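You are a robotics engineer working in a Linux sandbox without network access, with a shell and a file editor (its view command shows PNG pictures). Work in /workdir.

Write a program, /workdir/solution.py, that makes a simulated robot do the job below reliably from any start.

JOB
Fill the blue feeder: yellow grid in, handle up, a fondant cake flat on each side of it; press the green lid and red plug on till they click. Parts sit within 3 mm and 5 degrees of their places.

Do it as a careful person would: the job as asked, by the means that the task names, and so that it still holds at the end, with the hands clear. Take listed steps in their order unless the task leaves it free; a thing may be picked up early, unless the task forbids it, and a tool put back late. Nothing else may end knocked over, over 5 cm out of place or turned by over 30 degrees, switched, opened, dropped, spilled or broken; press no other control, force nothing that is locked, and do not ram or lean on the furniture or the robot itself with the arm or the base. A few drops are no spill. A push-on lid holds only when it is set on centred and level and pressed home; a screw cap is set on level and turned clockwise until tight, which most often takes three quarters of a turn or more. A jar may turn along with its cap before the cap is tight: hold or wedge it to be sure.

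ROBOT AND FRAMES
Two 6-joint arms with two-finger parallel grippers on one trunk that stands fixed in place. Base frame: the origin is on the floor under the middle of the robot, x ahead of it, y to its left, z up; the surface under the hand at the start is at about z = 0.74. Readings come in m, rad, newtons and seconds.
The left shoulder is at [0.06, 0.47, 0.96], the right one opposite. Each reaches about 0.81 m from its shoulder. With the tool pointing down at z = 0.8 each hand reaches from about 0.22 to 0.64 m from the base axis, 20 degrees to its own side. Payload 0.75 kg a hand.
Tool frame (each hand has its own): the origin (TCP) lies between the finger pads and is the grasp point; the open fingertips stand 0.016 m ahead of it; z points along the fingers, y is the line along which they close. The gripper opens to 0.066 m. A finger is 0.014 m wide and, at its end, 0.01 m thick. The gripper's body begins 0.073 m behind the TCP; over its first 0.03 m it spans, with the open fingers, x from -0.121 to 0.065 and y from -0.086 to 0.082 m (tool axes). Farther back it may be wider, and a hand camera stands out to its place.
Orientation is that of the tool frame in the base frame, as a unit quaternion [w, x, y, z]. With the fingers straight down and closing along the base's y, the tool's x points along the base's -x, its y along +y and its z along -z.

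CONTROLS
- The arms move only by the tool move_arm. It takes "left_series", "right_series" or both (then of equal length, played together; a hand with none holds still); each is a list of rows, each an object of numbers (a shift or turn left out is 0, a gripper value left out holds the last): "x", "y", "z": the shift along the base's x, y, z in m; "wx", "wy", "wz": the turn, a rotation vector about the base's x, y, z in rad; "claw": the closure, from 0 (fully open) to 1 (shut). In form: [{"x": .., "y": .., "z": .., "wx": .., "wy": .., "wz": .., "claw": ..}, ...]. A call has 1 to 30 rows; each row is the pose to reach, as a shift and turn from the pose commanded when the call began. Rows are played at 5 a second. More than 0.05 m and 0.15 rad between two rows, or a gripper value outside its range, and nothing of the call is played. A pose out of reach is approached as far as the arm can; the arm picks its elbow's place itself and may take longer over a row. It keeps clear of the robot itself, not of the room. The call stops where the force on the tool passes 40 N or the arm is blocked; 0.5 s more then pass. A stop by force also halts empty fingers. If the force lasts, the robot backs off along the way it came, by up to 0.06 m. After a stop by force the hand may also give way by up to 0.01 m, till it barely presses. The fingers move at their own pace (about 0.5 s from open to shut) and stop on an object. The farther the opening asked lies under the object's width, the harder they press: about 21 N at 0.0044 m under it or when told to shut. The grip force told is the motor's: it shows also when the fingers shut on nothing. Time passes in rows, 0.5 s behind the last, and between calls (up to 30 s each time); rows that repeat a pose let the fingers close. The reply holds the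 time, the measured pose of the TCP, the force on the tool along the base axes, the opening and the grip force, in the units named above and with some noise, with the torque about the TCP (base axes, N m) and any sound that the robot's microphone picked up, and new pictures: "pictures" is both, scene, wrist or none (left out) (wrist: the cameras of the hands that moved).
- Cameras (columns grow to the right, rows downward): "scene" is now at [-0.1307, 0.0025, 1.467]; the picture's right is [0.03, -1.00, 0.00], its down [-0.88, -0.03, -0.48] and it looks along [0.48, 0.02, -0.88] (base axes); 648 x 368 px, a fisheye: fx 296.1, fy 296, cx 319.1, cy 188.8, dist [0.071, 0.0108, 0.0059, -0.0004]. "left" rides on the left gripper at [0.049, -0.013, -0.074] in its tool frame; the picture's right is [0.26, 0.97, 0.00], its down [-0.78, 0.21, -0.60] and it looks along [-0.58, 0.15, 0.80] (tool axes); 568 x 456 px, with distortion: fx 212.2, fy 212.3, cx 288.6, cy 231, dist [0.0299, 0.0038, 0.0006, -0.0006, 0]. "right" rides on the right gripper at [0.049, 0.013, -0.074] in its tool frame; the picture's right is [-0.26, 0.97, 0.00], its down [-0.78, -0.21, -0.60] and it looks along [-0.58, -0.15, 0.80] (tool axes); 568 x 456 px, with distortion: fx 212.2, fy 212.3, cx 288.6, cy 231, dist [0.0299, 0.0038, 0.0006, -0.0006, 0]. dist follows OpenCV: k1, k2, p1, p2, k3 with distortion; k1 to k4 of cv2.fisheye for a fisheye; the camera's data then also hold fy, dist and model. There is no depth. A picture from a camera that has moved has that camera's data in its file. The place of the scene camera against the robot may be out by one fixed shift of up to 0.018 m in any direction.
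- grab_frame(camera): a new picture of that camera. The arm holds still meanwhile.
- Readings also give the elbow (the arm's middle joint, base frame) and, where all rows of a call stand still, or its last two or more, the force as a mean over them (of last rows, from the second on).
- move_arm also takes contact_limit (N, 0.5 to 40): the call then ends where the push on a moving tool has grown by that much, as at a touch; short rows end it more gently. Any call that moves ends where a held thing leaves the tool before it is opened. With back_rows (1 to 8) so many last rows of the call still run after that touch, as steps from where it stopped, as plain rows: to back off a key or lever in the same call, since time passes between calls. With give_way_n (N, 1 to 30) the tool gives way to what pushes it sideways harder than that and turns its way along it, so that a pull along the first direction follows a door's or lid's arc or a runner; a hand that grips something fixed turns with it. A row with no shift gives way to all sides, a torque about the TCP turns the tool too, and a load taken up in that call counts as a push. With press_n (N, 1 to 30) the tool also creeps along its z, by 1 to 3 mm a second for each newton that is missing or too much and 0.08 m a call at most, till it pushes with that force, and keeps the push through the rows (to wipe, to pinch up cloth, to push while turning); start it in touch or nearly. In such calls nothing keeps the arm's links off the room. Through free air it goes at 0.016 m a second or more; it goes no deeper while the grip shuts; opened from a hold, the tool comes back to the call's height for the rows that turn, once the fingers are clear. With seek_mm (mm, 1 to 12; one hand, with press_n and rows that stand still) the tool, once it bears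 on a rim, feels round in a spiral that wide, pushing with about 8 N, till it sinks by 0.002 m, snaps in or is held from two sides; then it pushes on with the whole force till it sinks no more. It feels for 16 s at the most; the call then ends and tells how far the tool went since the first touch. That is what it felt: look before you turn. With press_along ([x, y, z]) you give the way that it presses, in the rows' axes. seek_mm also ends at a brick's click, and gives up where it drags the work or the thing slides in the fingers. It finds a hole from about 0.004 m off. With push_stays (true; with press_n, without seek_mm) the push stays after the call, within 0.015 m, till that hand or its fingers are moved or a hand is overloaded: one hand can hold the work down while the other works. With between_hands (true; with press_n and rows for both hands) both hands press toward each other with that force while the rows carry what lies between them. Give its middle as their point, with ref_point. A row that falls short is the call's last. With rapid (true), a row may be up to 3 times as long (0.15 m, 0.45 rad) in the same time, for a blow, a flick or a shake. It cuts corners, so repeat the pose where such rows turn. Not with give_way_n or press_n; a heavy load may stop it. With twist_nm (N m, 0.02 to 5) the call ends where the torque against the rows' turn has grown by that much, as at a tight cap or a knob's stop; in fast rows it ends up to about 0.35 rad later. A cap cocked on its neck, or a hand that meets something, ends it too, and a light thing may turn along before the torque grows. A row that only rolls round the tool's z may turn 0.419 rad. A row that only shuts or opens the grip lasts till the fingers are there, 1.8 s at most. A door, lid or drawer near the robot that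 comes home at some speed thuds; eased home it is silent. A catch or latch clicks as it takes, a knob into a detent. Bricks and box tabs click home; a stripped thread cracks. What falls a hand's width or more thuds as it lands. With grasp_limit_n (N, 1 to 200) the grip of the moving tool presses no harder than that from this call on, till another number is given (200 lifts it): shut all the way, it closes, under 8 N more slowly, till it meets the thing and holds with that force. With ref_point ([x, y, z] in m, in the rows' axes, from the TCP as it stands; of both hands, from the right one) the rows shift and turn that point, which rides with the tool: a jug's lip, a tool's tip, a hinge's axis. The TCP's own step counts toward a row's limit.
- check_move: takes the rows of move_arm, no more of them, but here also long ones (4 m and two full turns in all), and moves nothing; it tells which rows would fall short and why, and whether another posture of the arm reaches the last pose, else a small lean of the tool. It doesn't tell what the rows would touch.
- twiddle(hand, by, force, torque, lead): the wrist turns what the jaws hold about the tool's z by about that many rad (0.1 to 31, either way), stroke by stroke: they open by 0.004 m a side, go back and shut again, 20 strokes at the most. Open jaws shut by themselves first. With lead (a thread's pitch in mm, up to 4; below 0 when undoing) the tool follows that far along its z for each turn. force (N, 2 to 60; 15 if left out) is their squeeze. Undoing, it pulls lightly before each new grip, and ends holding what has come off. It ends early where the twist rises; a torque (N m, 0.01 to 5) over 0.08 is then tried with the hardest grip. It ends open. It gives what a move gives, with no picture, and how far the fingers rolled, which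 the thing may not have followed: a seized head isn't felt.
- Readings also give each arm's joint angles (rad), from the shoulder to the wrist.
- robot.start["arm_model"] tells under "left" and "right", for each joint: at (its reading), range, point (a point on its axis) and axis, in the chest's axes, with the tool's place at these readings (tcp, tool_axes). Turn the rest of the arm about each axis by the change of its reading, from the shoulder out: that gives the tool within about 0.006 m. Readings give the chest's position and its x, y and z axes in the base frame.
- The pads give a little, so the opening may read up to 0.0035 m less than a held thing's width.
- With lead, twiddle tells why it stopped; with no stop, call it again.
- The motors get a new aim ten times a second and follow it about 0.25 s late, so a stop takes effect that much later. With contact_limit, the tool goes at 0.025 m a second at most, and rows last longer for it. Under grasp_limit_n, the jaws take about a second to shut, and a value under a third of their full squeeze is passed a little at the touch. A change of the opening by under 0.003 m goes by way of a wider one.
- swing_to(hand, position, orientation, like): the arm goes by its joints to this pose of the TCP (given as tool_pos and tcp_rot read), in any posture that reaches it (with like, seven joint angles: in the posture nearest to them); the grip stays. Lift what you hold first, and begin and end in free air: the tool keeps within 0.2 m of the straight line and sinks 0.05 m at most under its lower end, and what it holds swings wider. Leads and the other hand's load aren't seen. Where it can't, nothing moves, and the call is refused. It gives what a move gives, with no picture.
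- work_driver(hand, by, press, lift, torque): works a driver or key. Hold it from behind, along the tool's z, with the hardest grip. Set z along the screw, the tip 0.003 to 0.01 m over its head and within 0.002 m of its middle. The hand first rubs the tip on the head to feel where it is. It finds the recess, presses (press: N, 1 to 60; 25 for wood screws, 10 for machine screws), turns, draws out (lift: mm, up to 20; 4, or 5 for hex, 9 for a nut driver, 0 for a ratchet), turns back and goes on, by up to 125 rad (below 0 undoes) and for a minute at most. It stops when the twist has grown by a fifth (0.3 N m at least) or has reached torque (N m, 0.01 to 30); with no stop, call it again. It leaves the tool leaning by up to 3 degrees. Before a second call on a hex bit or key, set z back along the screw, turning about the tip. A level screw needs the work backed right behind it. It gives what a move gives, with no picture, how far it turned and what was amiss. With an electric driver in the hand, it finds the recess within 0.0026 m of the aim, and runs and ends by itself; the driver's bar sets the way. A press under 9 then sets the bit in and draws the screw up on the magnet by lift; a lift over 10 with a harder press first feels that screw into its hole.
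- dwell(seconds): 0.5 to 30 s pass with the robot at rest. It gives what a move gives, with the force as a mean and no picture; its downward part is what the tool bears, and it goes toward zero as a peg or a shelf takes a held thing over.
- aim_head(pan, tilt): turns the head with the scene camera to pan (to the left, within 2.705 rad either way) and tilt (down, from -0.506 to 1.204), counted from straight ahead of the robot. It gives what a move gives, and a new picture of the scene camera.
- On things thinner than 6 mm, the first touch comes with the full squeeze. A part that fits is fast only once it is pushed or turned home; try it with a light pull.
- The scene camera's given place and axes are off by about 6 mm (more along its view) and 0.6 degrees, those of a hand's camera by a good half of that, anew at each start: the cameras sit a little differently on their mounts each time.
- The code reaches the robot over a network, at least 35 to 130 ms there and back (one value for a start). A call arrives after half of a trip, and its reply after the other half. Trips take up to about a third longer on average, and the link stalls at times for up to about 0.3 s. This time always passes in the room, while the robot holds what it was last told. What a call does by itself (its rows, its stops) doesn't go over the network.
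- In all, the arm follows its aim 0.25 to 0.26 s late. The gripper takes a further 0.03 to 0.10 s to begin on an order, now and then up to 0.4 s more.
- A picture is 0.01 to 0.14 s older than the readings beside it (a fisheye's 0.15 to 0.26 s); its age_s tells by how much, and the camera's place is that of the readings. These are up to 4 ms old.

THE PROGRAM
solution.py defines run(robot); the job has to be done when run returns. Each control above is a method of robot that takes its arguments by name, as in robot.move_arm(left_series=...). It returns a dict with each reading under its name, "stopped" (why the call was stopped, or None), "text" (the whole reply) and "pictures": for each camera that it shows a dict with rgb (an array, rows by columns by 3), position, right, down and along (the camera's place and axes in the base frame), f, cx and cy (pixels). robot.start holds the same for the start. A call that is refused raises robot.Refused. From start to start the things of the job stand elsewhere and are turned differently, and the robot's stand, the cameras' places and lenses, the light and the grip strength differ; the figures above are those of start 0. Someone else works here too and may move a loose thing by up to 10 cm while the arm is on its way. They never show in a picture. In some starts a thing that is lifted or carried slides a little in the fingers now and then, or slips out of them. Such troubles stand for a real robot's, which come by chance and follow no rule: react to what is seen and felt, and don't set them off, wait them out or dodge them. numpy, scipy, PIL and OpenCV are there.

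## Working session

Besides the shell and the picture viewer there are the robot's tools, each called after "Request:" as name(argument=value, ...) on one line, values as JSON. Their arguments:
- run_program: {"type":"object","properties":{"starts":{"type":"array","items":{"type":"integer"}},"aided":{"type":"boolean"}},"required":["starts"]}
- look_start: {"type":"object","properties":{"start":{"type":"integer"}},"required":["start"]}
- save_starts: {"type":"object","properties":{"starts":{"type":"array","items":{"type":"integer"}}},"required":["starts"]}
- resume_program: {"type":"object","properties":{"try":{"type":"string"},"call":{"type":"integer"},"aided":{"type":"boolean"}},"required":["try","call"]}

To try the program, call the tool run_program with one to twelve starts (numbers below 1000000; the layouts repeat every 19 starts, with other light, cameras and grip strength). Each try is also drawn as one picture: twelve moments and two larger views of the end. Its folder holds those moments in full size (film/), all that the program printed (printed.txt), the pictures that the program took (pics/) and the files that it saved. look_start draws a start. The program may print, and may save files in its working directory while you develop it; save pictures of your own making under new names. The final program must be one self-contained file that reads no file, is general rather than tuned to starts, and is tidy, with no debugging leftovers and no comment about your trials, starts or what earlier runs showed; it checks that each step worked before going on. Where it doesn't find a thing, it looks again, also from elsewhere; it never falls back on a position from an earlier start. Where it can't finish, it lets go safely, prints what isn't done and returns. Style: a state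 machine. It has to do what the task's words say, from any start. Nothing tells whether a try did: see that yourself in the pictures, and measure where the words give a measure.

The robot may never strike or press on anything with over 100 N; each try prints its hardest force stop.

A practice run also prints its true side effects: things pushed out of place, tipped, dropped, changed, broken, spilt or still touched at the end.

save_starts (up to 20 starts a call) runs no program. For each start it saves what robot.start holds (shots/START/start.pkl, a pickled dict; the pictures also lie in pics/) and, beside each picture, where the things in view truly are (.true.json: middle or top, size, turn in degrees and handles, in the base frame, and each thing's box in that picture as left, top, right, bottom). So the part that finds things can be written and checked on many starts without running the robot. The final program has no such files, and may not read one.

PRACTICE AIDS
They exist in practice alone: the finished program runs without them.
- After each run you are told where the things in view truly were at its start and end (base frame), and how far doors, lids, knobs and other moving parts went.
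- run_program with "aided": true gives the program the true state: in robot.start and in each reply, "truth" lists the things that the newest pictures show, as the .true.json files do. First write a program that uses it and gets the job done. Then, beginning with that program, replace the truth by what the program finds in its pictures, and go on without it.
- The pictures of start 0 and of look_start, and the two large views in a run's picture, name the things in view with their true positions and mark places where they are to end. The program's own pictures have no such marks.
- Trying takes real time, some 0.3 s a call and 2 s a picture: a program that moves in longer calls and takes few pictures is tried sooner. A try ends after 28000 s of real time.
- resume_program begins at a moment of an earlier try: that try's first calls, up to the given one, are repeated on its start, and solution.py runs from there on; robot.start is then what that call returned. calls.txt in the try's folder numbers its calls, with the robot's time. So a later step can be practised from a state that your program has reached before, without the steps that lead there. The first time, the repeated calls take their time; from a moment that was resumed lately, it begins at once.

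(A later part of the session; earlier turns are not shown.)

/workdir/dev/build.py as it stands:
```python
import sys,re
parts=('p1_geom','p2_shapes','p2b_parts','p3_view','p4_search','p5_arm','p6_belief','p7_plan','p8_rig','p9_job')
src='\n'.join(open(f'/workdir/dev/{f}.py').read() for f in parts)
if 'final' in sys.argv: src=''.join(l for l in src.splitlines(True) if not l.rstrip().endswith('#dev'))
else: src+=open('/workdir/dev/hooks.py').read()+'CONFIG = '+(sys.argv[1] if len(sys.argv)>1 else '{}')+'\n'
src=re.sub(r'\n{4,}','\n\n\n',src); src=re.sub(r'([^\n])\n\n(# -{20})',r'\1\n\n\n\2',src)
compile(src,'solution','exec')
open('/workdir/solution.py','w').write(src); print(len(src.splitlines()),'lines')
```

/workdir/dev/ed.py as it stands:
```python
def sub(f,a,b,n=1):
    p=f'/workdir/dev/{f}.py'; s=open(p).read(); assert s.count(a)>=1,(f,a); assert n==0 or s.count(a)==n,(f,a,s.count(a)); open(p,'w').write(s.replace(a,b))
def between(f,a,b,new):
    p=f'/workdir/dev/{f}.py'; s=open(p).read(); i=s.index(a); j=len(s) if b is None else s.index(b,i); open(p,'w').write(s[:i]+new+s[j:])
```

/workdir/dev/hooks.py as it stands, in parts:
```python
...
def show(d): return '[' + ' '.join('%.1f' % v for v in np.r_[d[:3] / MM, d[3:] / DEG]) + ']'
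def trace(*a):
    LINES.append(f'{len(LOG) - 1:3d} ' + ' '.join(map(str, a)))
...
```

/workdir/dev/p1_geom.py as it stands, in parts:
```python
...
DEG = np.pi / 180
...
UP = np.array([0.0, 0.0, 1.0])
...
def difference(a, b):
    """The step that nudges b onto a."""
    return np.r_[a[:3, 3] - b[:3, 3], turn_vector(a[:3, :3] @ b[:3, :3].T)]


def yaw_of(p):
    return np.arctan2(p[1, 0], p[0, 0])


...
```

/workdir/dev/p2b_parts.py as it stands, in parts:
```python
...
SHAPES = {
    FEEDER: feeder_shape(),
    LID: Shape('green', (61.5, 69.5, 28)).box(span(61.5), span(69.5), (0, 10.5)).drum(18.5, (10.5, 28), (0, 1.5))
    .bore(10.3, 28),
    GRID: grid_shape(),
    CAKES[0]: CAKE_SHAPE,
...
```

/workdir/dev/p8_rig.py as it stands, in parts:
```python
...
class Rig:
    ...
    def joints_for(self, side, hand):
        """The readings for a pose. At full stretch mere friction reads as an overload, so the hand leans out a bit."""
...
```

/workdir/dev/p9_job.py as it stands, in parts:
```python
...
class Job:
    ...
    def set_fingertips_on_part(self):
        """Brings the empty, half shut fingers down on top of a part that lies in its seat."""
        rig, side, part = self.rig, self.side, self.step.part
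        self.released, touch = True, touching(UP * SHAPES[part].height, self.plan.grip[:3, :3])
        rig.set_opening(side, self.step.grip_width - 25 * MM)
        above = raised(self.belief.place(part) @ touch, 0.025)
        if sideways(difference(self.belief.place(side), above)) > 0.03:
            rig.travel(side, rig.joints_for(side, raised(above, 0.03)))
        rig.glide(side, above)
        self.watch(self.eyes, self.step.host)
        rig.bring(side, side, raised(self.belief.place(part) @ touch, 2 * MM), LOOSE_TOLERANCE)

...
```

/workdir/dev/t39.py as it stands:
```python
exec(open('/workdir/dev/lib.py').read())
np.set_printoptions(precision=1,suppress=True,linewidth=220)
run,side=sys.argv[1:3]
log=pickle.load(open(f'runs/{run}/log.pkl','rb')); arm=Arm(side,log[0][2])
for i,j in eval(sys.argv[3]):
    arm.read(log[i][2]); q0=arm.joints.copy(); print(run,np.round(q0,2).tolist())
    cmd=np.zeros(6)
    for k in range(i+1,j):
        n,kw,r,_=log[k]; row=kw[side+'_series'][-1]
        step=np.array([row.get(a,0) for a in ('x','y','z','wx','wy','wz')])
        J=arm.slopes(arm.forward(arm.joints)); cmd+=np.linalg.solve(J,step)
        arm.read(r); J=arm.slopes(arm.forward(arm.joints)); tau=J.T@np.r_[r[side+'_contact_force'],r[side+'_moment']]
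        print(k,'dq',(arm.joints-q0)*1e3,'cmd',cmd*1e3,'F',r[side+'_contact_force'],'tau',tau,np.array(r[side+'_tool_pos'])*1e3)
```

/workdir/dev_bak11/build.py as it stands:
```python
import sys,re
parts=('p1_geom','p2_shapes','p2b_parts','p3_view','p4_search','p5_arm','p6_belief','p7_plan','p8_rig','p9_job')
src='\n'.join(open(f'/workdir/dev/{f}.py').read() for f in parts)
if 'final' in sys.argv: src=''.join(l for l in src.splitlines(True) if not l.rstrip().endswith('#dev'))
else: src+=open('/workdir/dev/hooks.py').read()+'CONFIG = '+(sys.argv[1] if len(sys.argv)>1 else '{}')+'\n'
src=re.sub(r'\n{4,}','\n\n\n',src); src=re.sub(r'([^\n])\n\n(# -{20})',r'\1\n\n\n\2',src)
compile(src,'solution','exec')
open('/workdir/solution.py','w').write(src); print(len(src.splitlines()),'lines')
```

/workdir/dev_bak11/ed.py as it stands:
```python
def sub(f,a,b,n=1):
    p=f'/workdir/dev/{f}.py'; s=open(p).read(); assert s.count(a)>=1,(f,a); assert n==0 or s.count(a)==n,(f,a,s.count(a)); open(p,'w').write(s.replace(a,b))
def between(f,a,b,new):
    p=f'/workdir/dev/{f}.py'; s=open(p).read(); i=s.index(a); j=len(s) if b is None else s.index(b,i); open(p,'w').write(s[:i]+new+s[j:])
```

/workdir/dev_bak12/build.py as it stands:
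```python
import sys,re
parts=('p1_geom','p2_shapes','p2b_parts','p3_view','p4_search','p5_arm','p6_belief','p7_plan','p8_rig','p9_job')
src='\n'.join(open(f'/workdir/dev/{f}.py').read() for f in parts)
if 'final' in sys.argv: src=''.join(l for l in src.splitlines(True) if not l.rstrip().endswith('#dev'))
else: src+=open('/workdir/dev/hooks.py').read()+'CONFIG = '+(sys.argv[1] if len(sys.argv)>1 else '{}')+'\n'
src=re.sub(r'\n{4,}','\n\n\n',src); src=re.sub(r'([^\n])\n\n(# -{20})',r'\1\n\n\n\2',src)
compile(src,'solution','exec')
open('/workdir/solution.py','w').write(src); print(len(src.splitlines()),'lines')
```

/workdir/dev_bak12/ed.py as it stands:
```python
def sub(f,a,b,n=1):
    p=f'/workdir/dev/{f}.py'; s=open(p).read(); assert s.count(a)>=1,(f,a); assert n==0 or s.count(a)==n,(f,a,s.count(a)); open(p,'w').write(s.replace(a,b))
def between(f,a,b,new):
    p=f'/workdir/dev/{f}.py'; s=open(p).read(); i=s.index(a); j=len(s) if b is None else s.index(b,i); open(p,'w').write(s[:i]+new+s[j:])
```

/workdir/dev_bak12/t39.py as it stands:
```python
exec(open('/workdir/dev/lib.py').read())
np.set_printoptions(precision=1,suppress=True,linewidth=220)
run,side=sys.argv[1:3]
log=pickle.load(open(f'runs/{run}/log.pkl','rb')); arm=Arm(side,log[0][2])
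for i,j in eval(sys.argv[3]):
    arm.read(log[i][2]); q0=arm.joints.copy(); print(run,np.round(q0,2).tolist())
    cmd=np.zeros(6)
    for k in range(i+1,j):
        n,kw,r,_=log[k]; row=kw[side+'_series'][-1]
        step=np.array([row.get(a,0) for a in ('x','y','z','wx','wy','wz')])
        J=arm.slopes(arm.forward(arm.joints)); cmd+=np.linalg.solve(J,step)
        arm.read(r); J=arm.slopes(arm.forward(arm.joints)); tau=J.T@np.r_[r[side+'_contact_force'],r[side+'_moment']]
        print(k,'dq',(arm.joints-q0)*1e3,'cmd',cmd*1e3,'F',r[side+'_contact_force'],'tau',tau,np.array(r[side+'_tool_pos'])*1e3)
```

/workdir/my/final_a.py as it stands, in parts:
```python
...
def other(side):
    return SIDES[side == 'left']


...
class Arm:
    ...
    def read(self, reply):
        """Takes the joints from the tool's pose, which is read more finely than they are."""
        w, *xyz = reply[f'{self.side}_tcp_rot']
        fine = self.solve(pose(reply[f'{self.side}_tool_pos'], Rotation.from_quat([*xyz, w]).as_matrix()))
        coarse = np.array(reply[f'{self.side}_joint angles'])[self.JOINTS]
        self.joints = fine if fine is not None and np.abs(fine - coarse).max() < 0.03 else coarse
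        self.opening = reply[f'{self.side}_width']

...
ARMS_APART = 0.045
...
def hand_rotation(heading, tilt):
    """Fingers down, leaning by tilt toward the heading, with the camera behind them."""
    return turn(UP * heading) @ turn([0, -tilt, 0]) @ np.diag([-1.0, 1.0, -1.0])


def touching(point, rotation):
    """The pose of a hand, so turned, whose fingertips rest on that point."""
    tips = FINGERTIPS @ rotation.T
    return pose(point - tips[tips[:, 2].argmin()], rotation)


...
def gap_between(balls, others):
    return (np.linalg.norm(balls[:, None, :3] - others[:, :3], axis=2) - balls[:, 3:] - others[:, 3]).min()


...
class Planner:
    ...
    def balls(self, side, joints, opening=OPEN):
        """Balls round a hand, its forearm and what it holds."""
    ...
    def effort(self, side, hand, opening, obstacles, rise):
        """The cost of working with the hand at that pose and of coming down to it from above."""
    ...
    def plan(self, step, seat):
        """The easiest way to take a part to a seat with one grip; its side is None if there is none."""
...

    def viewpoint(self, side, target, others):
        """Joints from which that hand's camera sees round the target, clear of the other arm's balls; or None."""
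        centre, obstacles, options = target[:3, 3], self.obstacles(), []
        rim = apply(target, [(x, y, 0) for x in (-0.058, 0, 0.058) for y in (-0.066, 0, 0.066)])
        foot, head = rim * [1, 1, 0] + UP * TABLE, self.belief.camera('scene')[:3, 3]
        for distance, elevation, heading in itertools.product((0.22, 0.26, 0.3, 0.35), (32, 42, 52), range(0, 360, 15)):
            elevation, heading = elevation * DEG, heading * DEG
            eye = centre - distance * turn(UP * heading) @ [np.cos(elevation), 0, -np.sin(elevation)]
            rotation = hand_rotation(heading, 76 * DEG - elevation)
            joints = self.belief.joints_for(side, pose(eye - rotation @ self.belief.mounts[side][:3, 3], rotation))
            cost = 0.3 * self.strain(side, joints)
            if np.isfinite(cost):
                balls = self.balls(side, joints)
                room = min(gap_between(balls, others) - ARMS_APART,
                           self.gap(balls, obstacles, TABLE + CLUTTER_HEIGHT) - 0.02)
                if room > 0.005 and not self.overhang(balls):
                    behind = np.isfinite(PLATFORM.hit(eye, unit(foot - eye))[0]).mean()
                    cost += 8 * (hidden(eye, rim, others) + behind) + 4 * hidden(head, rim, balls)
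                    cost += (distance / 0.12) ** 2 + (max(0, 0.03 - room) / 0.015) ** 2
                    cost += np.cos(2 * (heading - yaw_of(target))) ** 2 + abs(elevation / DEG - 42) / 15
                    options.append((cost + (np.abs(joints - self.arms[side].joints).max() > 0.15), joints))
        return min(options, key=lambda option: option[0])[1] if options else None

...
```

Request:
run_program(starts=[284,265,246], aided=true)

```text
start 284: the program ran to its end; ended at 736 s after 485 calls; force stops 0; side effects: none; picture: runs/061_start284/film.png
truly, at the start (base frame, m): fondant feeder middle [0.527, 0.041, 0.767], turned -91.0 degrees; bee grid middle [0.537, 0.226, 0.762], turned 178.0 degrees; fondant cake middle [0.406, 0.268, 0.759], turned -109.0 degrees; fondant cake middle [0.549, 0.363, 0.759], turned 85.0 degrees; feeder lid middle [0.482, -0.099, 0.754], turned -92.0 degrees; vent plug middle [0.473, -0.208, 0.751], turned 14.0 degrees; kitchen scale tare button middle [0.414, -0.39, 0.759], slid to -0.0 (shut 0.0, open 0.002); kitchen scale middle [0.49, -0.335, 0.749], turned -90.0 degrees
truly, at the end (base frame, m): fondant feeder middle [0.528, 0.04, 0.767], turned -91.0 degrees; bee grid middle [0.527, 0.041, 0.766], turned 89.0 degrees; fondant cake middle [0.56, 0.041, 0.766], turned 89.0 degrees; fondant cake middle [0.496, 0.04, 0.766], turned -91.0 degrees; feeder lid middle [0.482, -0.099, 0.754], turned -92.0 degrees; vent plug middle [0.473, -0.208, 0.751], turned 14.0 degrees; kitchen scale middle [0.49, -0.335, 0.749], turned -90.0 degrees; wire bow middle [0.698, 0.7, 0.75], turned -90.0 degrees
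truly, parts that move: kitchen scale tare button slides from 0 (shut) to 2 (open) mm: -0 at the start, -0 to -0 on the way, -0 at the end; opened carton front flap turns from 0 (shut) to 150 (open) degrees: -0 at the start, -0 to -0 on the way, -0 at the end; opened carton left flap turns from 0 (shut) to 150 (open) degrees: -0 at the start, -0 to -0 on the way, -0 at the end
mend: the left arm fell short
Not done: the second cake lies off its place; the second cake lies off its place
t 736.0  grid [1.1 0.9 0.8 -0.1 -0.4 -0.1] TRUE 1.0 1.0 z767 yaw0 feeder [528, 40, 767];  first cake [1.3 0.4 -0.1 0.1 -0.0 -0.2] TRUE 1.4 0.5 z766 yaw1 feeder [528, 40, 767];  first cake [-0.3 0.7 -0.0 0.0 0.0 -0.1] TRUE -0.7 1.3 z766 yaw0 feeder [528, 40, 767];  first cake [1.9 -0.9 -0.0 0.0 -0.1 -0.2] TRUE 1.8 -1.1 z766 yaw0 feeder [528, 40, 767];  first cake [0.4 1.1 -0.1 0.0 0.0 -0.4] TRUE -0.3 1.9 z766 yaw0 feeder [528, 40, 767];  first cake [-0.2 0.5 -0.1 0.0 0.0 -0.6] TRUE 0.0 0.5 z766 yaw-1 feeder [528, 40, 767];  second cake [2.5 -1.0 0.0 -0.0 -0.0 -0.4] TRUE 2.0 -0.5 z766 yaw-1 feeder [528, 40, 767];  second cake [2.2 -0.5 0.0 -0.0 0.1 -0.5] TRUE 2.0 -0.5 z766 yaw-1 feeder [528, 40, 767];  second cake [2.2 -0.3 0.1 -0.1 -0.0 -0.3] TRUE 2.0 -0.5 z766 yaw-1 feeder [528, 40, 767];  second cake [2.2 -0.4 0.1 -0.1 0.0 -0.4] TRUE 2.0 -0.5 z766 yaw-1 feeder [528, 40, 767];  second cake [2.2 -0.3 0.1 -0.1 -0.1 -0.3] TRUE 2.0 -0.5 z766 yaw-1 feeder [528, 40, 767];  second cake [4.7 -2.1 0.1 -0.0 0.0 -0.5] TRUE 4.8 -2.3 z766 yaw-1 feeder [528, 40, 767];  second cake [4.8 -2.1 0.1 -0.0 0.0 -0.5] TRUE 4.8 -2.3 z766 yaw-1 feeder [528, 40, 767];  second cake [4.7 -2.1 0.1 -0.1 -0.1 -0.4] TRUE 4.8 -2.3 z766 yaw-1 feeder [528, 40, 767];  second cake [4.7 -2.1 0.1 -0.0 -0.0 -0.5] TRUE 5.4 -2.2 z766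 yaw0 feeder [528, 40, 767];  second cake [2.8 1.9 0.1 -0.1 -0.1 -0.1] TRUE 2.8 2.1 z766 yaw0 feeder [528, 40, 767];  second cake [2.9 1.8 0.1 -0.1 -0.0 -0.1] TRUE 2.8 2.1 z766 yaw-0 feeder [528, 40, 767];  second cake [2.0 1.6 0.0 -0.0 -0.1 -0.0] TRUE 1.8 2.1 z766 yaw0 feeder [528, 40, 767];  second cake [2.4 1.6 0.1 -0.1 -0.1 -0.0] TRUE 1.8 2.1 z766 yaw0 feeder [528, 40, 767];  second cake [1.8 -0.7 0.1 -0.0 0.0 -0.3] TRUE 1.6 -0.5 z766 yaw0 feeder [528, 40, 767];  second cake [1.8 -0.7 0.1 -0.0 0.0 -0.4] TRUE 1.6 -0.5 z766 yaw0 feeder [528, 40, 767];  second cake [1.8 -0.7 0.1 -0.0 -0.0 -0.3] TRUE 1.6 -0.5 z766 yaw0 feeder [528, 40, 767];  review [] [0.2 0.6 -0.3 0.0 -0.0 -0.7] 0.59

start 265: the program ran to its end; ended at 663 s after 401 calls; force stops 0; side effects: none; picture: runs/061_start265/film.png
truly, at the start (base frame, m): fondant feeder middle [0.527, 0.041, 0.767], turned -91.0 degrees; bee grid middle [0.537, 0.226, 0.762], turned 178.0 degrees; fondant cake middle [0.406, 0.268, 0.759], turned -109.0 degrees; fondant cake middle [0.549, 0.363, 0.759], turned 85.0 degrees; feeder lid middle [0.482, -0.099, 0.754], turned -92.0 degrees; vent plug middle [0.473, -0.208, 0.751], turned 14.0 degrees; kitchen scale middle [0.49, -0.335, 0.749], turned -90.0 degrees; kitchen scale tare button middle [0.414, -0.39, 0.759], slid to -0.0 (shut 0.0, open 0.002)
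truly, at the end (base frame, m): fondant feeder middle [0.529, 0.04, 0.767], turned -90.0 degrees; bee grid middle [0.529, 0.041, 0.766], turned 90.0 degrees; fondant cake middle [0.561, 0.04, 0.766], turned 90.0 degrees; fondant cake middle [0.498, 0.039, 0.766], turned -91.0 degrees; feeder lid middle [0.482, -0.099, 0.754], turned -92.0 degrees; vent plug middle [0.473, -0.208, 0.751], turned 14.0 degrees; kitchen scale middle [0.49, -0.335, 0.749], turned -90.0 degrees; wire bow middle [0.698, 0.7, 0.75], turned -90.0 degrees
truly, parts that move: kitchen scale tare button slides from 0 (shut) to 2 (open) mm: -0 at the start, -0 to -0 on the way, -0 at the end; opened carton front flap turns from 0 (shut) to 150 (open) degrees: -0 at the start, -0 to -0 on the way, -0 at the end; opened carton left flap turns from 0 (shut) to 150 (open) degrees: -0 at the start, -0 to -0 on the way, -0 at the end
Not done: the first cake lies off its place
t 662.8  grid [0.7 0.6 0.7 -0.2 -0.3 -0.2] TRUE 1.0 0.0 z767 yaw0 feeder [529, 40, 767];  second cake [0.8 1.0 -0.1 0.0 -0.0 -0.7] TRUE 1.0 0.5 z766 yaw-1 feeder [529, 40, 767];  second cake [0.3 0.7 -0.1 0.1 0.1 -0.5] TRUE -0.0 0.5 z766 yaw-1 feeder [529, 40, 767];  second cake [0.7 0.2 -0.2 0.0 0.0 -0.4] TRUE 0.9 0.3 z766 yaw-1 feeder [529, 40, 767];  second cake [0.6 0.5 -0.2 0.1 0.1 -0.5] TRUE 0.3 -0.2 z766 yaw-1 feeder [529, 40, 767];  second cake [-1.5 -0.2 -0.1 0.1 0.1 -0.8] TRUE -1.0 0.5 z766 yaw-1 feeder [530, 40, 767];  first cake [1.4 0.1 0.0 -0.0 0.0 0.1] TRUE -0.0 0.5 z766 yaw-0 feeder [530, 40, 767];  first cake [3.4 -1.3 0.1 0.0 0.1 -0.1] TRUE 2.8 -1.3 z766 yaw0 feeder [530, 40, 767];  first cake [3.5 -1.3 0.1 -0.0 0.0 0.1] TRUE 2.8 -2.3 z766 yaw-0 feeder [529, 40, 767];  first cake [3.7 -1.3 0.2 -0.1 -0.0 0.1] TRUE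 2.8 -2.3 z766 yaw0 feeder [529, 40, 767];  first cake [3.5 -1.3 0.1 -0.0 0.0 0.0] TRUE 2.8 -2.3 z766 yaw0 feeder [529, 40, 767];  first cake [1.3 2.8 0.2 -0.1 -0.0 0.3] TRUE 0.3 2.1 z766 yaw0 feeder [529, 40, 767];  first cake [1.2 2.9 0.1 -0.1 -0.0 0.5] TRUE 0.3 2.1 z766 yaw-0 feeder [529, 40, 767];  first cake [1.2 2.9 0.1 -0.0 0.1 0.3] TRUE 0.3 3.1 z766 yaw0 feeder [530, 40, 767];  first cake [0.5 1.9 0.2 -0.1 0.0 0.3] TRUE 0.3 2.1 z766 yaw-0 feeder [530, 40, 767];  first cake [-0.9 -2.4 0.1 -0.0 0.1 0.4] TRUE -1.0 -2.5 z766 yaw0 feeder [530, 40, 767];  first cake [-0.8 -2.3 0.2 -0.0 0.0 0.5] TRUE -1.0 -2.5 z766 yaw0 feeder [530, 40, 767];  first cake [0.8 0.2 0.2 -0.0 0.1 0.1] TRUE -0.0 -0.5 z766 yaw-0 feeder [529, 40, 767];  review [] [-1.1 -0.2 -0.3 -0.0 0.0 -0.8] 0.74

start 246: the program ran to its end; ended at 669 s after 436 calls; force stops 0; side effects: none; picture: runs/061_start246/film.png
truly, at the start (base frame, m): fondant feeder middle [0.527, 0.041, 0.767], turned -91.0 degrees; bee grid middle [0.537, 0.226, 0.762], turned 178.0 degrees; fondant cake middle [0.406, 0.268, 0.759], turned -109.0 degrees; fondant cake middle [0.549, 0.363, 0.759], turned 85.0 degrees; feeder lid middle [0.482, -0.099, 0.754], turned -92.0 degrees; vent plug middle [0.473, -0.208, 0.751], turned 14.0 degrees; kitchen scale middle [0.49, -0.335, 0.749], turned -90.0 degrees; kitchen scale tare button middle [0.414, -0.39, 0.759], slid to -0.0 (shut 0.0, open 0.002)
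truly, at the end (base frame, m): fondant feeder middle [0.526, 0.04, 0.767], turned -91.0 degrees; bee grid middle [0.526, 0.04, 0.766], turned 89.0 degrees; fondant cake middle [0.556, 0.042, 0.766], turned 89.0 degrees; fondant cake middle [0.494, 0.041, 0.766], turned -92.0 degrees; feeder lid middle [0.482, -0.099, 0.754], turned -92.0 degrees; vent plug middle [0.473, -0.208, 0.751], turned 14.0 degrees; kitchen scale tare button middle [0.414, -0.39, 0.759], slid to -0.0 (shut 0.0, open 0.002); kitchen scale middle [0.49, -0.335, 0.749], turned -90.0 degrees; wire bow middle [0.698, 0.7, 0.75], turned -90.0 degrees
truly, parts that move: kitchen scale tare button slides from 0 (shut) to 2 (open) mm: -0 at the start, -0 to -0 on the way, -0 at the end; opened carton front flap turns from 0 (shut) to 150 (open) degrees: -0 at the start, -0 to -0 on the way, -0 at the end; opened carton left flap turns from 0 (shut) to 150 (open) degrees: -0 at the start, -0 to -0 on the way, -0 at the end
mend: the left arm fell short
Not done: the first cake lies off its place; the first cake lies off its place
t 668.9  grid [-0.3 0.1 1.3 0.2 0.5 -0.1] TRUE 0.0 0.0 z767 yaw0 feeder [526, 40, 767];  second cake [-0.1 -0.1 0.1 0.0 0.1 -0.1] TRUE -0.4 -0.5 z766 yaw0 feeder [526, 40, 767];  second cake [-1.6 0.3 -0.2 0.0 -0.0 0.5] TRUE -0.6 0.3 z766 yaw0 feeder [526, 40, 767];  second cake [0.9 -0.7 -0.1 -0.0 -0.0 -1.8] TRUE 1.9 -1.1 z766 yaw-2 feeder [526, 40, 767];  second cake [0.3 1.4 0.1 -0.0 0.2 -1.7] TRUE 0.5 1.5 z766 yaw-2 feeder [526, 40, 767];  second cake [-0.5 0.2 0.1 -0.0 0.1 -1.4] TRUE -0.4 -0.5 z766 yaw-1 feeder [526, 40, 767];  first cake [-1.6 1.4 0.1 0.0 0.0 -1.0] TRUE -0.6 0.5 z766 yaw-1 feeder [526, 40, 767];  first cake [-0.9 0.4 0.0 -0.0 -0.2 -1.3] TRUE -0.6 0.5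 z766 yaw-1 feeder [526, 40, 767];  first cake [0.1 -0.6 0.1 0.0 -0.1 -1.1] TRUE 0.3 -1.3 z766 yaw-1 feeder [526, 40, 767];  first cake [-2.2 3.2 0.2 0.0 -0.1 -0.7] TRUE -2.3 3.0 z766 yaw-1 feeder [526, 40, 767];  first cake [-2.1 3.3 0.1 0.0 -0.1 -0.7] TRUE -2.3 3.0 z766 yaw-1 feeder [526, 40, 767];  first cake [-2.5 1.1 0.1 0.1 -0.0 -0.6] TRUE -2.2 1.0 z766 yaw-1 feeder [526, 40, 767];  first cake [-2.8 1.2 0.2 0.1 -0.0 -0.6] TRUE -2.2 1.0 z766 yaw-1 feeder [526, 40, 767];  first cake [-2.7 -1.3 0.2 0.1 0.0 -0.7] TRUE -2.5 -1.5 z766 yaw0 feeder [526, 40, 767];  first cake [-2.5 -1.0 0.2 0.1 0.0 -0.5] TRUE -2.5 -1.5 z766 yaw0 feeder [526, 40, 767];  first cake [-2.5 -1.1 0.1 0.1 0.0 -0.6] TRUE -2.5 -1.5 z766 yaw0 feeder [526, 40, 767];  first cake [-2.4 -1.1 0.1 0.1 -0.0 -0.6] TRUE -2.5 -1.5 z766 yaw0 feeder [526, 40, 767];  review [] [-0.9 0.4 0.0 0.1 0.1 -1.4] 0.81
```

```bash
cd /workdir; for r in 060_start269 060_start274 060_start284 061_start284 061_start265 061_start246; do echo $r; grep -E "plan " runs/$r/trace.txt; done; sed -n 1,60p dev/p2b_parts.py; python3 dev/t39.py 060_start284 left "[(283,290),(351,358),(400,405),(115,130)]"
```

```text
060_start269
  4 plan grid right 26.1 tilt 30 skew 6 seating 0
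 48 plan first cake left 4.2 tilt -20 skew 0 seating 0
 51 plan first cake left 5.0 tilt 25 skew 0 seating 0
218 plan second cake left 10.3 tilt 40 skew 0 seating 0
224 plan second cake left 10.2 tilt 40 skew 0 seating 0
060_start274
  4 plan grid left 11.0 tilt -20 skew 0 seating 0
 45 plan second cake left 2.3 tilt -10 skew 0 seating 0
210 plan first cake left 26.4 tilt 40 skew 6 seating 0
060_start284
  4 plan grid left 18.8 tilt 30 skew 0 seating 0
 48 plan first cake left 3.4 tilt -20 skew 0 seating 0
192 plan second cake left 14.4 tilt 45 skew 0 seating 0
061_start284
  4 plan grid left 19.2 tilt 30 skew 0 seating 0
 55 plan first cake left 3.6 tilt 20 skew 0 seating 0
171 plan second cake left 15.1 tilt 45 skew 0 seating 0
061_start265
  5 plan grid left 30.9 tilt 35 skew 0 seating 0
 52 plan second cake left 3.9 tilt 25 skew 0 seating 0
173 plan first cake left 15.5 tilt 45 skew 0 seating 0
061_start246
  5 plan grid left 10.7 tilt -20 skew 0 seating 0
 59 plan second cake left 3.1 tilt -20 skew 0 seating 0
205 plan first cake left 14.3 tilt 45 skew 0 seating 0

def feeder_shape():
    shape = Shape('blue', (58, 66, 54)).box(span(55.5), span(63.5), (0, 4))
    for side in (-1, 1):
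        shape.box(sorted((side * 55.5, side * 58)), span(66), (0, 54))
        shape.box(span(58), sorted((side * 63.5, side * 66)), (0, 54))
        shape.slot(span(40), sorted((side * 17.5, side * 43.5)), 4)
    return shape.open_topped(2.5)


def grid_shape():
    shape = Shape('yellow', (54, 62, 45)).box(span(54), span(62), (0, 2.7)).box(span(40), span(2), (1, 45), 1.5)
    for side, row, column in itertools.product((-1, 1), range(6), (-34, 0, 34)):
        y = side * (10.3 + 8 * row)
        shape.slot((column - 14.5, column + 14.5), (y - 2.2, y + 2.2), 2.7)
    return shape


PLATFORM_EDGE, PLATFORM_TOP = 0.185, 0.835  # the robot's own platform, in front of which the table begins
PLATFORM = Shape('black').box((-300, PLATFORM_EDGE / MM), span(600), (700, PLATFORM_TOP / MM))
FEEDER, GRID, LID, PLUG = 'feeder', 'grid', 'lid', 'plug'
CAKES = ('first cake', 'second cake')
CAKE_SHAPE = Shape('cream', (50, 21, 38)).box(span(50), span(21), (0.5, 37.7), 2.5)
CAKE_IN_SHADE = Shape('pale', (50, 21, 38)).box(span(48.8), span(20.35), (0, 38.2))  # as it shows inside the feeder
SHAPES = {
    FEEDER: feeder_shape(),
    LID: Shape('green', (61.5, 69.5, 28)).box(span(61.5), span(69.5), (0, 10.5)).drum(18.5, (10.5, 28), (0, 1.5))
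    .bore(10.3, 28),
    GRID: grid_shape(),
    CAKES[0]: CAKE_SHAPE,
    CAKES[1]: CAKE_SHAPE,
    PLUG: Shape('red', (15, 15, 23)).drum(15, (8, 23), (1, 2)).drum(9, (0, 8)),
}

060_start284 [0.52, 1.1, 0.8, 0.83, 1.0, -1.47]
284 dq [-1.5  9.7 -3.8  4.4  8.5 -5.4] cmd [-0.1 19.3 15.1 -9.4 -1.2 -1. ] F [-3.3, 3.0, 10.4] tau [-0.1 -6.1 -2.7  0.8  0.5 -0.1] [555.4  43.5 798.7]
285 dq [-1.7  7.7  2.  12.1  5.6 13.8] cmd [ 0.3  9.  13.1 -1.6  5.3 24.4] F [10.8, -5.1, 5.2] tau [-2.1 -5.4 -4.8  0.9 -2.4 -0.1] [555.   43.2 798.9]
286 dq [-1.3  6.9  4.2 13.8  6.9 21. ] cmd [ 0.3  8.8 13.4  2.7 11.6 27.7] F [3.9, -0.9, 6.2] tau [-1.4 -4.9 -3.4  0.8 -1.2 -0.1] [554.2  43.  798.9]
287 dq [-1.2  9.2  0.7 17.5 11.5 17. ] cmd [ 0.2  8.8 13.3  5.5 15.7 20.8] F [9.8, -5.2, 4.6] tau [-1.7 -4.9 -4.4  0.9 -2.3 -0.1] [553.6  42.4 799. ]
288 dq [-1.4  9.  -1.7 12.3 25.5 26.2] cmd [ 0.2  8.6 13.6  0.1 17.5 26.3] F [-8.7, 3.8, 6.3] tau [ 1.7 -2.7 -0.1  0.6  1.5  0. ] [551.5  43.1 799.2]
289 dq [ -1.2  15.9 -15.2   8.5  25.7  27.8] cmd [ 0.2  9.  13.2  4.8  5.4 20. ] F [-5.3, 4.0, 6.9] tau [ 0.4 -3.3 -0.7  0.6  1.3  0. ] [553.3  42.4 799. ]
060_start284 [0.52, 1.1, 0.81, 0.85, 1.0, -1.48]
352 dq [-0.7  8.7 -1.2  8.4 -4.6 -6.6] cmd [ -0.   21.4  11.5 -10.3  -0.4   0.4] F [-5.3, 2.4, 10.5] tau [ 1.  -5.9 -2.4  1.   0.8 -0.1] [556.4  43.  798.5]
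353 dq [ 0.4  7.9 -0.  12.4  2.1 27.3] cmd [ 0.3 10.8  9.9  4.2 10.  38. ] F [1.0, -1.0, 5.7] tau [-0.1 -4.1 -2.5  0.7 -0.6 -0.1] [554.4  42.2 799. ]
354 dq [-0.2  7.   6.5 27.  -0.3 32.7] cmd [ 0.3 10.9  9.6 12.5  3.2 47.5] F [1.6, -0.2, 4.8] tau [-0.4 -3.3 -2.   0.5 -0.2 -0.1] [553.7  41.5 799.1]
355 dq [-0.2  7.   6.5 27.  -0.3 32.7] cmd [ 0.3 10.9  9.6 15.7  0.2 41.8] F [-8.8, 5.2, 5.9] tau [ 1.3 -2.2  0.4  0.1  1.8 -0.1] [553.7  41.5 799.1]
356 dq [-0.1  7.1  6.  26.8 -0.2 33.2] cmd [ 0.3 10.9  9.6 18.9 -2.9 39.8] F [-9.3, 5.5, 5.9] tau [ 1.3 -2.1  0.5  0.1  1.9 -0.1] [553.7  41.4 799.2]
357 dq [ 0.   8.3  3.6 25.1 -2.5 35.2] cmd [ 0.3 10.9  9.6 21.4 -5.9 38.2] F [-2.6, 2.1, 4.9] tau [ 0.3 -2.5 -0.8  0.3  0.8 -0.1] [554.5  41.3 799.1]
060_start284 [0.52, 1.11, 0.79, 0.84, 1.01, -1.47]
401 dq [ -0.7   7.1   2.2  12.9   2.6 -12.7] cmd [-0.1 20.1 13.7 -9.8 -1.  -0.5] F [-11.3, 6.4, 11.0] tau [ 1.4 -5.2 -1.   0.9  1.9 -0. ] [554.3  42.4 798.5]
402 dq [-0.4  3.4  4.4  4.6  7.6 25.1] cmd [  0.2   9.   13.1 -23.6  11.2  41.7] F [-4.0, 2.5, 8.7] tau [ 0.2 -5.1 -2.2  1.   0.4 -0. ] [553.4  43.3 799.1]
403 dq [-1.4  3.8  4.5  7.  17.8 28.4] cmd [  0.2   8.5  13.8 -28.5  20.5  52.4] F [-1.2, 0.4, 8.0] tau [ 0.1 -5.2 -2.8  1.1 -0.2 -0. ] [551.7  43.8 799. ]
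404 dq [-0.8  4.6 -2.1 -5.6 26.9 42.8] cmd [  0.2   8.2  14.2 -31.6  23.   58.7] F [-5.0, 2.1, 9.2] tau [ 0.9 -5.3 -2.2  1.1  0.6 -0. ] [551.1  44.5 799.1]
060_start284 [0.7, 0.93, 0.97, 0.29, 1.02, 2.13]
116 dq [ 0.1  6.8 -0.   0.3 -4.6 -0. ] cmd [ 0.   5.6  2.9  4.  -8.4  1.4] F [-1.3, 0.2, 3.3] tau [ 0.5 -1.6 -0.5  0.3  0.4  0. ] [490.1  40.1 804.2]
117 dq [ -2.   11.6   0.9   8.9 -11.   -3.3] cmd [ 0.  25.2 14.4  0.5 -8.4  1.7] F [1.3, -0.3, 14.8] tau [-0.3 -8.7 -4.8  0.6 -0.4  0. ] [490.5  39.9 801.6]
118 dq [ 2.4 12.2 -3.2 -8.5 -8.2 16.8] cmd [  0.   15.5   5.5 -22.3 -12.4  14.9] F [-4.8, 5.6, 10.2] tau [-0.4 -5.  -1.2  0.3  1.   0.1] [490.6  39.9 801.7]
119 dq [  5.7  12.1  -4.7 -20.4 -16.5  15.8] cmd [ -0.   15.5   5.4 -40.5 -16.7  19.6] F [4.2, -5.1, 10.6] tau [ 0.4 -7.  -4.9  1.  -1.2  0.2] [492.   38.9 802.1]
120 dq [ 12.6  10.5  -5.1 -44.  -17.3  33.4] cmd [ -0.1  15.1   5.6 -58.8  -9.3  31. ] F [5.2, -6.6, 11.3] tau [ 0.6 -7.7 -5.7  1.1 -1.6  0.2] [491.7  38.7 802.3]
121 dq [ 15.9  10.4  -6.7 -55.1 -15.9  43.3] cmd [ -0.1  14.9   5.8 -77.6  -7.4  40.4] F [-2.0, -0.2, 10.7] tau [ 0.8 -6.4 -3.2  1.  -0.2  0.2] [491.5  38.6 802.4]
122 dq [ 13.6  10.2 -10.5 -79.6  -6.7  51.7] cmd [ -0.2  14.7   5.8 -96.7  -5.7  48.1] F [-6.1, 2.9, 10.9] tau [ 1.2 -5.7 -1.8  0.9  0.8  0.2] [494.3  43.1 802.5]
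123 dq [ 13.8   9.   -7.7 -80.6 -14.5  51.3] cmd [ -0.1  14.8   5.8 -88.9 -12.3  46.3] F [5.8, -5.6, 12.7] tau [ 0.  -8.5 -6.   0.8 -1.6  0.1] [495.1  42.7 802.6]
124 dq [ 12.8   9.5  -8.6 -76.5 -11.6  51.8] cmd [ -0.1  14.6   5.9 -83.6  -4.6  45.7] F [-2.5, 0.3, 8.8] tau [ 0.8 -5.2 -2.5  0.5 -0.1  0.1] [494.8  42.8 802.6]
125 dq [ 12.8   9.5  -8.6 -76.5 -11.6  51.8] cmd [ -0.2  14.7   5.9 -78.9  -3.3  41.7] F [0.0, -2.6, 9.3] tau [ 1.2 -5.9 -3.5  0.7 -0.6 -0. ] [494.8  42.8 802.6]
126 dq [ 11.4  10.   -9.2 -71.6 -10.6  48.3] cmd [ -0.2  14.6   5.9 -74.2  -2.   39.5] F [4.9, -6.6, 8.6] tau [ 0.8 -6.5 -5.1  0.7 -1.9 -0. ] [494.8  42.8 802.6]
127 dq [ 10.6  10.2  -8.9 -69.  -10.6  46.3] cmd [ -0.1  14.6   5.9 -69.8  -0.7  37.8] F [4.6, -5.9, 9.2] tau [ 0.7 -6.6 -5.   0.6 -1.6 -0. ] [494.8  42.9 802.5]
128 dq [  8.5  10.3  -8.1 -61.8 -10.6  45.3] cmd [ -0.1  14.6   5.9 -65.1   0.4  36.2] F [10.7, -10.0, 9.7] tau [-0.1 -7.8 -7.   0.6 -2.8 -0. ] [494.8  43.  802.4]
129 dq [  6.6   9.8  -7.  -56.6  -9.8  39.7] cmd [ -0.2  14.6   5.9 -60.1   1.5  31.8] F [8.8, -7.9, 7.6] tau [-0.3 -6.4 -5.8  0.5 -2.5  0. ] [494.8  43.4 802.5]
```

```bash
cd /workdir; cp dev_bak12/p9_job.py dev/p9_job.py; sed -n 1,108p dev/p1_geom.py
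```

```text
"""Fills the fondant feeder: the grid, a cake on each side of its handle, the lid and the plug.

The parts are found by colour and measured by fitting their edges to the pictures. One estimate joins these
sightings and so also makes up for the errors of the arms' readings. One hand works while the other looks on.
The class Job, at the end, is the state machine.
"""
import collections
import itertools
import re

import cv2
import numpy as np
from scipy.spatial.transform import Rotation

MM = 0.001
DEG = np.pi / 180
TABLE = 0.74
UP = np.array([0.0, 0.0, 1.0])


# ------------------------------------------------------------------ poses

def turn(vector):
    return cv2.Rodrigues(np.asarray(vector, float))[0]


def turn_vector(matrix):
    return Rotation.from_matrix(matrix).as_rotvec()


def pose(position=(0, 0, 0), rotation=np.eye(3)):
    result = np.eye(4)
    result[:3, :3], result[:3, 3] = rotation, position
    return result


def flat_pose(x, y, z, yaw=0.0):
    return pose((x, y, z), turn(UP * yaw))


def inverse(p):
    return pose(-p[:3, :3].T @ p[:3, 3], p[:3, :3].T)


def apply(p, points):
    return np.asarray(points) @ p[:3, :3].T + p[:3, 3]


def nudged(p, step):
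    """The pose shifted by step[:3] and turned about its own origin by step[3:]."""
    return pose(p[:3, 3] + step[:3], turn(step[3:]) @ p[:3, :3])


def difference(a, b):
    """The step that nudges b onto a."""
    return np.r_[a[:3, 3] - b[:3, 3], turn_vector(a[:3, :3] @ b[:3, :3].T)]


def yaw_of(p):
    return np.arctan2(p[1, 0], p[0, 0])


def lean_of(p):
    return np.arccos(np.clip(p[2, 2], -1, 1))


def wrapped(angle, period=2 * np.pi):
    return (angle + period / 2) % period - period / 2


def unit(vectors):
    return vectors / np.maximum(np.linalg.norm(vectors, axis=-1, keepdims=True), 1e-12)


def orthonormal(matrix):
    u, _, v = np.linalg.svd(matrix)
    return u @ v


def angle_about(axis, a, b):
    """The turn about axis that takes a toward b."""
    return np.arctan2(np.linalg.det([axis, a, b]), a @ b - (a @ axis) * (b @ axis))


def raised(place, height):
    return pose(place[:3, 3] + UP * height, place[:3, :3])


def sideways(offset):
    """How far an offset (shift and turn) takes the edges of a part sideways."""
    return np.linalg.norm([*offset[:2], 0.05 * offset[5]])


def misfit(place, goal, tolerance):
    """How far a pose is off a goal along the goal's length, across it and in turn, in tolerances (mm, mm, degrees)."""
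    miss = difference(place, goal)
    along, across, _ = turn(-UP * yaw_of(goal)) @ miss[:3]
    return np.linalg.norm(np.array([along / MM, across / MM, miss[5] / DEG]) / tolerance)


def leaning(offset):
    return np.hypot(*offset[3:5])


def variances(shift, angle):
    """A pose's covariance from spreads in mm and degrees, each one number or three."""
    return np.diag(np.r_[np.broadcast_to(shift, 3) * MM, np.broadcast_to(angle, 3) * DEG] ** 2)
```

```bash
cd /workdir; python3 - <<'E'
exec(open('dev/ed.py').read())
sub('p7_plan',"""    def viewpoint(self, side, target, others):
""","""    def touch(self, part, side, grip):
        \"\"\"A hand's pose in a part's frame, fingertips on its top: about like the grip, but less tilted if need be.\"\"\"
        place, top, obstacles = self.belief.place(part), UP * SHAPES[part].height, self.obstacles()
        partner = self.balls(other(side), self.arms[other(side)].joints)
        options = [(1e3, touching(top, grip[:3, :3]))]
        for swing, tilt in itertools.product(range(-60, 75, 15), range(-30, 40, 5)):
            touch = touching(top, hand_rotation(yaw_of(grip) + (180 + swing) * DEG, tilt * DEG))
            cost = self.effort(side, place @ touch, 0.02, obstacles, 0.03)
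            if np.isfinite(cost):
                room = gap_between(self.balls(side, self.belief.joints_for(side, place @ touch)), partner)
                change = np.linalg.norm(difference(touch, grip)[3:]) / (25 * DEG)
                options += [(cost + change ** 2, touch)] * int(room > ARMS_APART)
        return min(options, key=lambda option: option[0])[1]

    def viewpoint(self, side, target, others):
""")
sub('p9_job',"""        self.released, touch = True, touching(UP * SHAPES[part].height, self.plan.grip[:3, :3])
""","""        self.released, touch = True, self.planner.touch(part, side, self.plan.grip)
        trace('   plan touch', show(difference(touch, self.plan.grip)), 'tilt', round(-np.arcsin(touch[2, 0]) / DEG))  #dev
""")
E
python3 dev/build.py "{'todo':['grid','first cake','second cake'],'wander':3}"
```

```text
2234 lines
```

Request:
run_program(starts=[284,265,269], aided=true)

```text
start 284: the program ran to its end; ended at 534 s after 322 calls; force stops 0; side effects: none; picture: runs/062_start284/film.png
truly, at the start (base frame, m): fondant feeder middle [0.527, 0.041, 0.767], turned -91.0 degrees; bee grid middle [0.537, 0.226, 0.762], turned 178.0 degrees; fondant cake middle [0.406, 0.268, 0.759], turned -109.0 degrees; fondant cake middle [0.549, 0.363, 0.759], turned 85.0 degrees; feeder lid middle [0.482, -0.099, 0.754], turned -92.0 degrees; vent plug middle [0.473, -0.208, 0.751], turned 14.0 degrees; kitchen scale tare button middle [0.414, -0.39, 0.759], slid to -0.0 (shut 0.0, open 0.002); kitchen scale middle [0.49, -0.335, 0.749], turned -90.0 degrees
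truly, at the end (base frame, m): fondant feeder middle [0.526, 0.041, 0.767], turned -91.0 degrees; bee grid middle [0.525, 0.041, 0.766], turned 89.0 degrees; fondant cake middle [0.557, 0.039, 0.766], turned 88.0 degrees; fondant cake middle [0.493, 0.041, 0.766], turned -91.0 degrees; feeder lid middle [0.482, -0.099, 0.754], turned -92.0 degrees; vent plug middle [0.473, -0.208, 0.751], turned 14.0 degrees; kitchen scale tare button middle [0.414, -0.39, 0.759], slid to -0.0 (shut 0.0, open 0.002); kitchen scale middle [0.49, -0.335, 0.749], turned -90.0 degrees; wire bow middle [0.698, 0.7, 0.75], turned -90.0 degrees
truly, parts that move: kitchen scale tare button slides from 0 (shut) to 2 (open) mm: -0 at the start, -0 to -0 on the way, -0 at the end; opened carton front flap turns from 0 (shut) to 150 (open) degrees: -0 at the start, -0 to -0 on the way, -0 at the end; opened carton left flap turns from 0 (shut) to 150 (open) degrees: -0 at the start, -0 to -0 on the way, -0 at the end
The feeder is filled and shut.
t 534.1  grid [0.7 0.6 0.7 0.0 -0.4 -0.1] TRUE -0.0 1.0 z767 yaw0 feeder [526, 41, 767];  first cake [0.1 -0.5 -0.1 0.0 -0.0 -0.3] TRUE -0.6 0.5 z766 yaw0 feeder [526, 41, 767];  first cake [-0.7 0.7 -0.1 0.0 -0.1 -0.1] TRUE -0.7 1.3 z766 yaw-1 feeder [526, 41, 767];  first cake [-0.4 -0.2 -0.1 0.2 -0.1 -0.4] TRUE -0.2 -0.1 z766 yaw0 feeder [526, 41, 767];  first cake [-0.3 0.7 -0.1 0.2 -0.1 -0.8] TRUE -0.6 1.5 z766 yaw0 feeder [526, 41, 767];  second cake [2.3 -3.9 0.2 -0.1 -0.0 -2.4] TRUE 0.6 -3.5 z766 yaw-2 feeder [526, 41, 767];  second cake [-0.4 0.7 0.0 0.2 0.1 -2.4] TRUE -1.5 0.5 z766 yaw-2 feeder [526, 41, 767];  second cake [-0.1 0.8 0.0 0.1 0.0 -2.3] TRUE -0.7 0.7 z766 yaw-2 feeder [526, 41, 767];  second cake [0.3 -0.4 0.0 0.1 0.0 -1.0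] TRUE -0.1 0.0 z766 yaw-1 feeder [526, 41, 767];  second cake [-0.8 1.2 0.1 0.1 0.0 -1.1] TRUE -1.5 1.5 z766 yaw-1 feeder [526, 41, 767];  second cake [-0.5 0.7 0.0 0.2 0.0 -1.2] TRUE -1.5 0.5 z766 yaw-1 feeder [526, 41, 767];  review [] [0.3 0.7 -0.1 0.2 -0.1 -0.7] 0.67

start 265: the program ran to its end; ended at 531 s after 307 calls; force stops 0; side effects: none; picture: runs/062_start265/film.png
truly, at the start (base frame, m): fondant feeder middle [0.527, 0.041, 0.767], turned -91.0 degrees; bee grid middle [0.537, 0.226, 0.762], turned 178.0 degrees; fondant cake middle [0.406, 0.268, 0.759], turned -109.0 degrees; fondant cake middle [0.549, 0.363, 0.759], turned 85.0 degrees; feeder lid middle [0.482, -0.099, 0.754], turned -92.0 degrees; vent plug middle [0.473, -0.208, 0.751], turned 14.0 degrees; kitchen scale middle [0.49, -0.335, 0.749], turned -90.0 degrees; kitchen scale tare button middle [0.414, -0.39, 0.759], slid to -0.0 (shut 0.0, open 0.002)
truly, at the end (base frame, m): fondant feeder middle [0.527, 0.04, 0.767], turned -91.0 degrees; bee grid middle [0.527, 0.04, 0.766], turned 89.0 degrees; fondant cake middle [0.559, 0.04, 0.766], turned 89.0 degrees; fondant cake middle [0.494, 0.04, 0.766], turned -91.0 degrees; feeder lid middle [0.482, -0.099, 0.754], turned -92.0 degrees; vent plug middle [0.473, -0.208, 0.751], turned 14.0 degrees; kitchen scale tare button middle [0.414, -0.39, 0.759], slid to -0.0 (shut 0.0, open 0.002); kitchen scale middle [0.49, -0.335, 0.749], turned -90.0 degrees; wire bow middle [0.698, 0.7, 0.75], turned -90.0 degrees
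truly, parts that move: kitchen scale tare button slides from 0 (shut) to 2 (open) mm: -0 at the start, -0 to -0 on the way, -0 at the end; opened carton front flap turns from 0 (shut) to 150 (open) degrees: -0 at the start, -0 to -0 on the way, -0 at the end; opened carton left flap turns from 0 (shut) to 150 (open) degrees: -0 at the start, -0 to -0 on the way, -0 at the end
The feeder is filled and shut.
t 531.3  grid [-0.3 -0.3 0.5 -0.1 -0.1 0.3] TRUE 0.0 0.0 z767 yaw0 feeder [527, 40, 767];  second cake [0.6 0.5 -0.2 0.0 0.0 -0.5] TRUE 0.4 0.5 z766 yaw0 feeder [527, 40, 767];  second cake [-0.2 0.2 -0.2 0.1 -0.1 0.2] TRUE 0.3 0.4 z766 yaw-1 feeder [527, 40, 767];  second cake [-0.6 -0.9 -0.2 0.1 -0.1 0.2] TRUE -0.2 -0.1 z766 yaw0 feeder [527, 40, 767];  second cake [-0.3 0.9 -0.2 0.1 -0.1 -0.1] TRUE -0.6 1.5 z766 yaw0 feeder [527, 40, 767];  first cake [0.6 -0.6 0.0 -0.0 0.0 -1.7] TRUE -0.4 -0.5 z766 yaw-2 feeder [527, 40, 767];  first cake [-0.5 1.4 0.0 0.1 0.0 -2.4] TRUE -0.7 1.7 z766 yaw-2 feeder [527, 40, 767];  first cake [0.1 -1.0 -0.0 0.4 0.3 -2.8] TRUE -0.6 -0.3 z766 yaw-2 feeder [527, 40, 767];  first cake [1.0 1.2 -0.0 0.2 0.1 -1.5] TRUE 0.3 0.7 z766 yaw-2 feeder [527, 40, 767];  first cake [-0.3 -0.2 -0.1 0.1 -0.0 -0.3] TRUE -0.1 0.0 z766 yaw-1 feeder [527, 40, 767];  first cake [-0.3 -0.2 -0.0 0.1 -0.1 -0.3] TRUE 0.6 -0.5 z766 yaw0 feeder [527, 40, 767];  review [] [0.6 1.0 -0.2 0.1 -0.1 -0.4] 1.0

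start 269: the program ran to its end; ended at 499 s after 323 calls; force stops 0; side effects: none; picture: runs/062_start269/film.png
truly, at the start (base frame, m): fondant feeder middle [0.383, -0.11, 0.767], turned -90.0 degrees; bee grid middle [0.432, 0.067, 0.762], turned 0.0 degrees; fondant cake middle [0.394, 0.173, 0.759], turned 2.0 degrees; fondant cake middle [0.4, 0.311, 0.759], turned -171.0 degrees; feeder lid middle [0.382, -0.25, 0.754], turned -93.0 degrees; vent plug middle [0.46, -0.363, 0.751], turned -169.0 degrees; marker pen middle [0.58, -0.02, 0.749], turned -82.0 degrees; kitchen scale middle [0.39, -0.485, 0.749], turned -90.0 degrees; silicone spatula middle [0.61, 0.21, 0.746], turned -86.0 degrees; kitchen scale tare button middle [0.314, -0.54, 0.759], slid to -0.0 (shut 0.0, open 0.002); top wax paper sheet middle [0.664, -0.343, 0.741]; bottom wax paper sheet middle [0.662, -0.347, 0.74]
truly, at the end (base frame, m): fondant feeder middle [0.385, -0.111, 0.767], turned -89.0 degrees; bee grid middle [0.384, -0.11, 0.766], turned -89.0 degrees; fondant cake middle [0.355, -0.111, 0.766], turned 91.0 degrees; fondant cake middle [0.416, -0.11, 0.766], turned -89.0 degrees; feeder lid middle [0.382, -0.25, 0.754], turned -93.0 degrees; vent plug middle [0.46, -0.363, 0.751], turned -169.0 degrees; kitchen scale tare button middle [0.314, -0.54, 0.759], slid to -0.0 (shut 0.0, open 0.002); kitchen scale middle [0.39, -0.485, 0.749], turned -90.0 degrees; wire bow middle [0.598, 0.55, 0.75], turned -90.0 degrees; bottom wax paper sheet middle [0.662, -0.347, 0.74]; middle wax paper sheet middle [0.663, -0.345, 0.741]; top wax paper sheet middle [0.664, -0.343, 0.741]
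truly, parts that move: kitchen scale tare button slides from 0 (shut) to 2 (open) mm: -0 at the start, -0 to -0 on the way, -0 at the end; opened carton front flap turns from 0 (shut) to 150 (open) degrees: -0 at the start, -0 to -0 on the way, -0 at the end; opened carton left flap turns from 0 (shut) to 150 (open) degrees: -0 at the start, -0 to -0 on the way, -0 at the end
The feeder is filled and shut.
t 498.9  grid [-0.3 -0.7 0.6 0.1 0.3 0.1] TRUE -1.0 -1.0 z767 yaw0 feeder [385, -111, 767];  first cake [-0.8 -0.7 -0.2 -0.1 -0.0 -0.2] TRUE -0.6 -1.5 z766 yaw0 feeder [385, -111, 767];  first cake [-0.3 -0.2 -0.1 -0.1 -0.0 0.8] TRUE -0.6 -0.6 z766 yaw0 feeder [385, -111, 767];  first cake [-0.6 1.4 -0.2 -0.1 0.1 0.0] TRUE -1.3 0.8 z766 yaw0 feeder [385, -111, 767];  first cake [-0.2 -0.3 -0.1 -0.1 -0.0 -0.1] TRUE -0.3 -0.2 z766 yaw0 feeder [385, -111, 767];  first cake [0.2 1.2 -0.2 -0.2 -0.0 -0.2] TRUE -0.5 1.5 z766 yaw0 feeder [385, -111, 767];  second cake [-0.1 0.0 -0.1 0.0 0.0 -0.0] TRUE 0.5 -0.5 z766 yaw0 feeder [385, -111, 767];  second cake [0.9 -0.0 -0.2 -0.2 0.0 -0.0] TRUE 0.4 -0.2 z766 yaw0 feeder [385, -111, 767];  second cake [-0.9 1.5 -0.2 -0.2 0.0 0.0] TRUE -2.2 1.1 z766 yaw0 feeder [385, -111, 767];  second cake [-0.4 -0.4 -0.2 -0.1 -0.1 -0.2] TRUE -1.2 -0.9 z766 yaw-1 feeder [385, -111, 767];  second cake [-0.2 -0.3 -0.2 -0.1 -0.1 -0.1] TRUE -0.5 -0.5 z766 yaw0 feeder [385, -111, 767];  review [] [0.0 1.5 -0.2 -0.2 -0.0 -0.0] 1.35
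```

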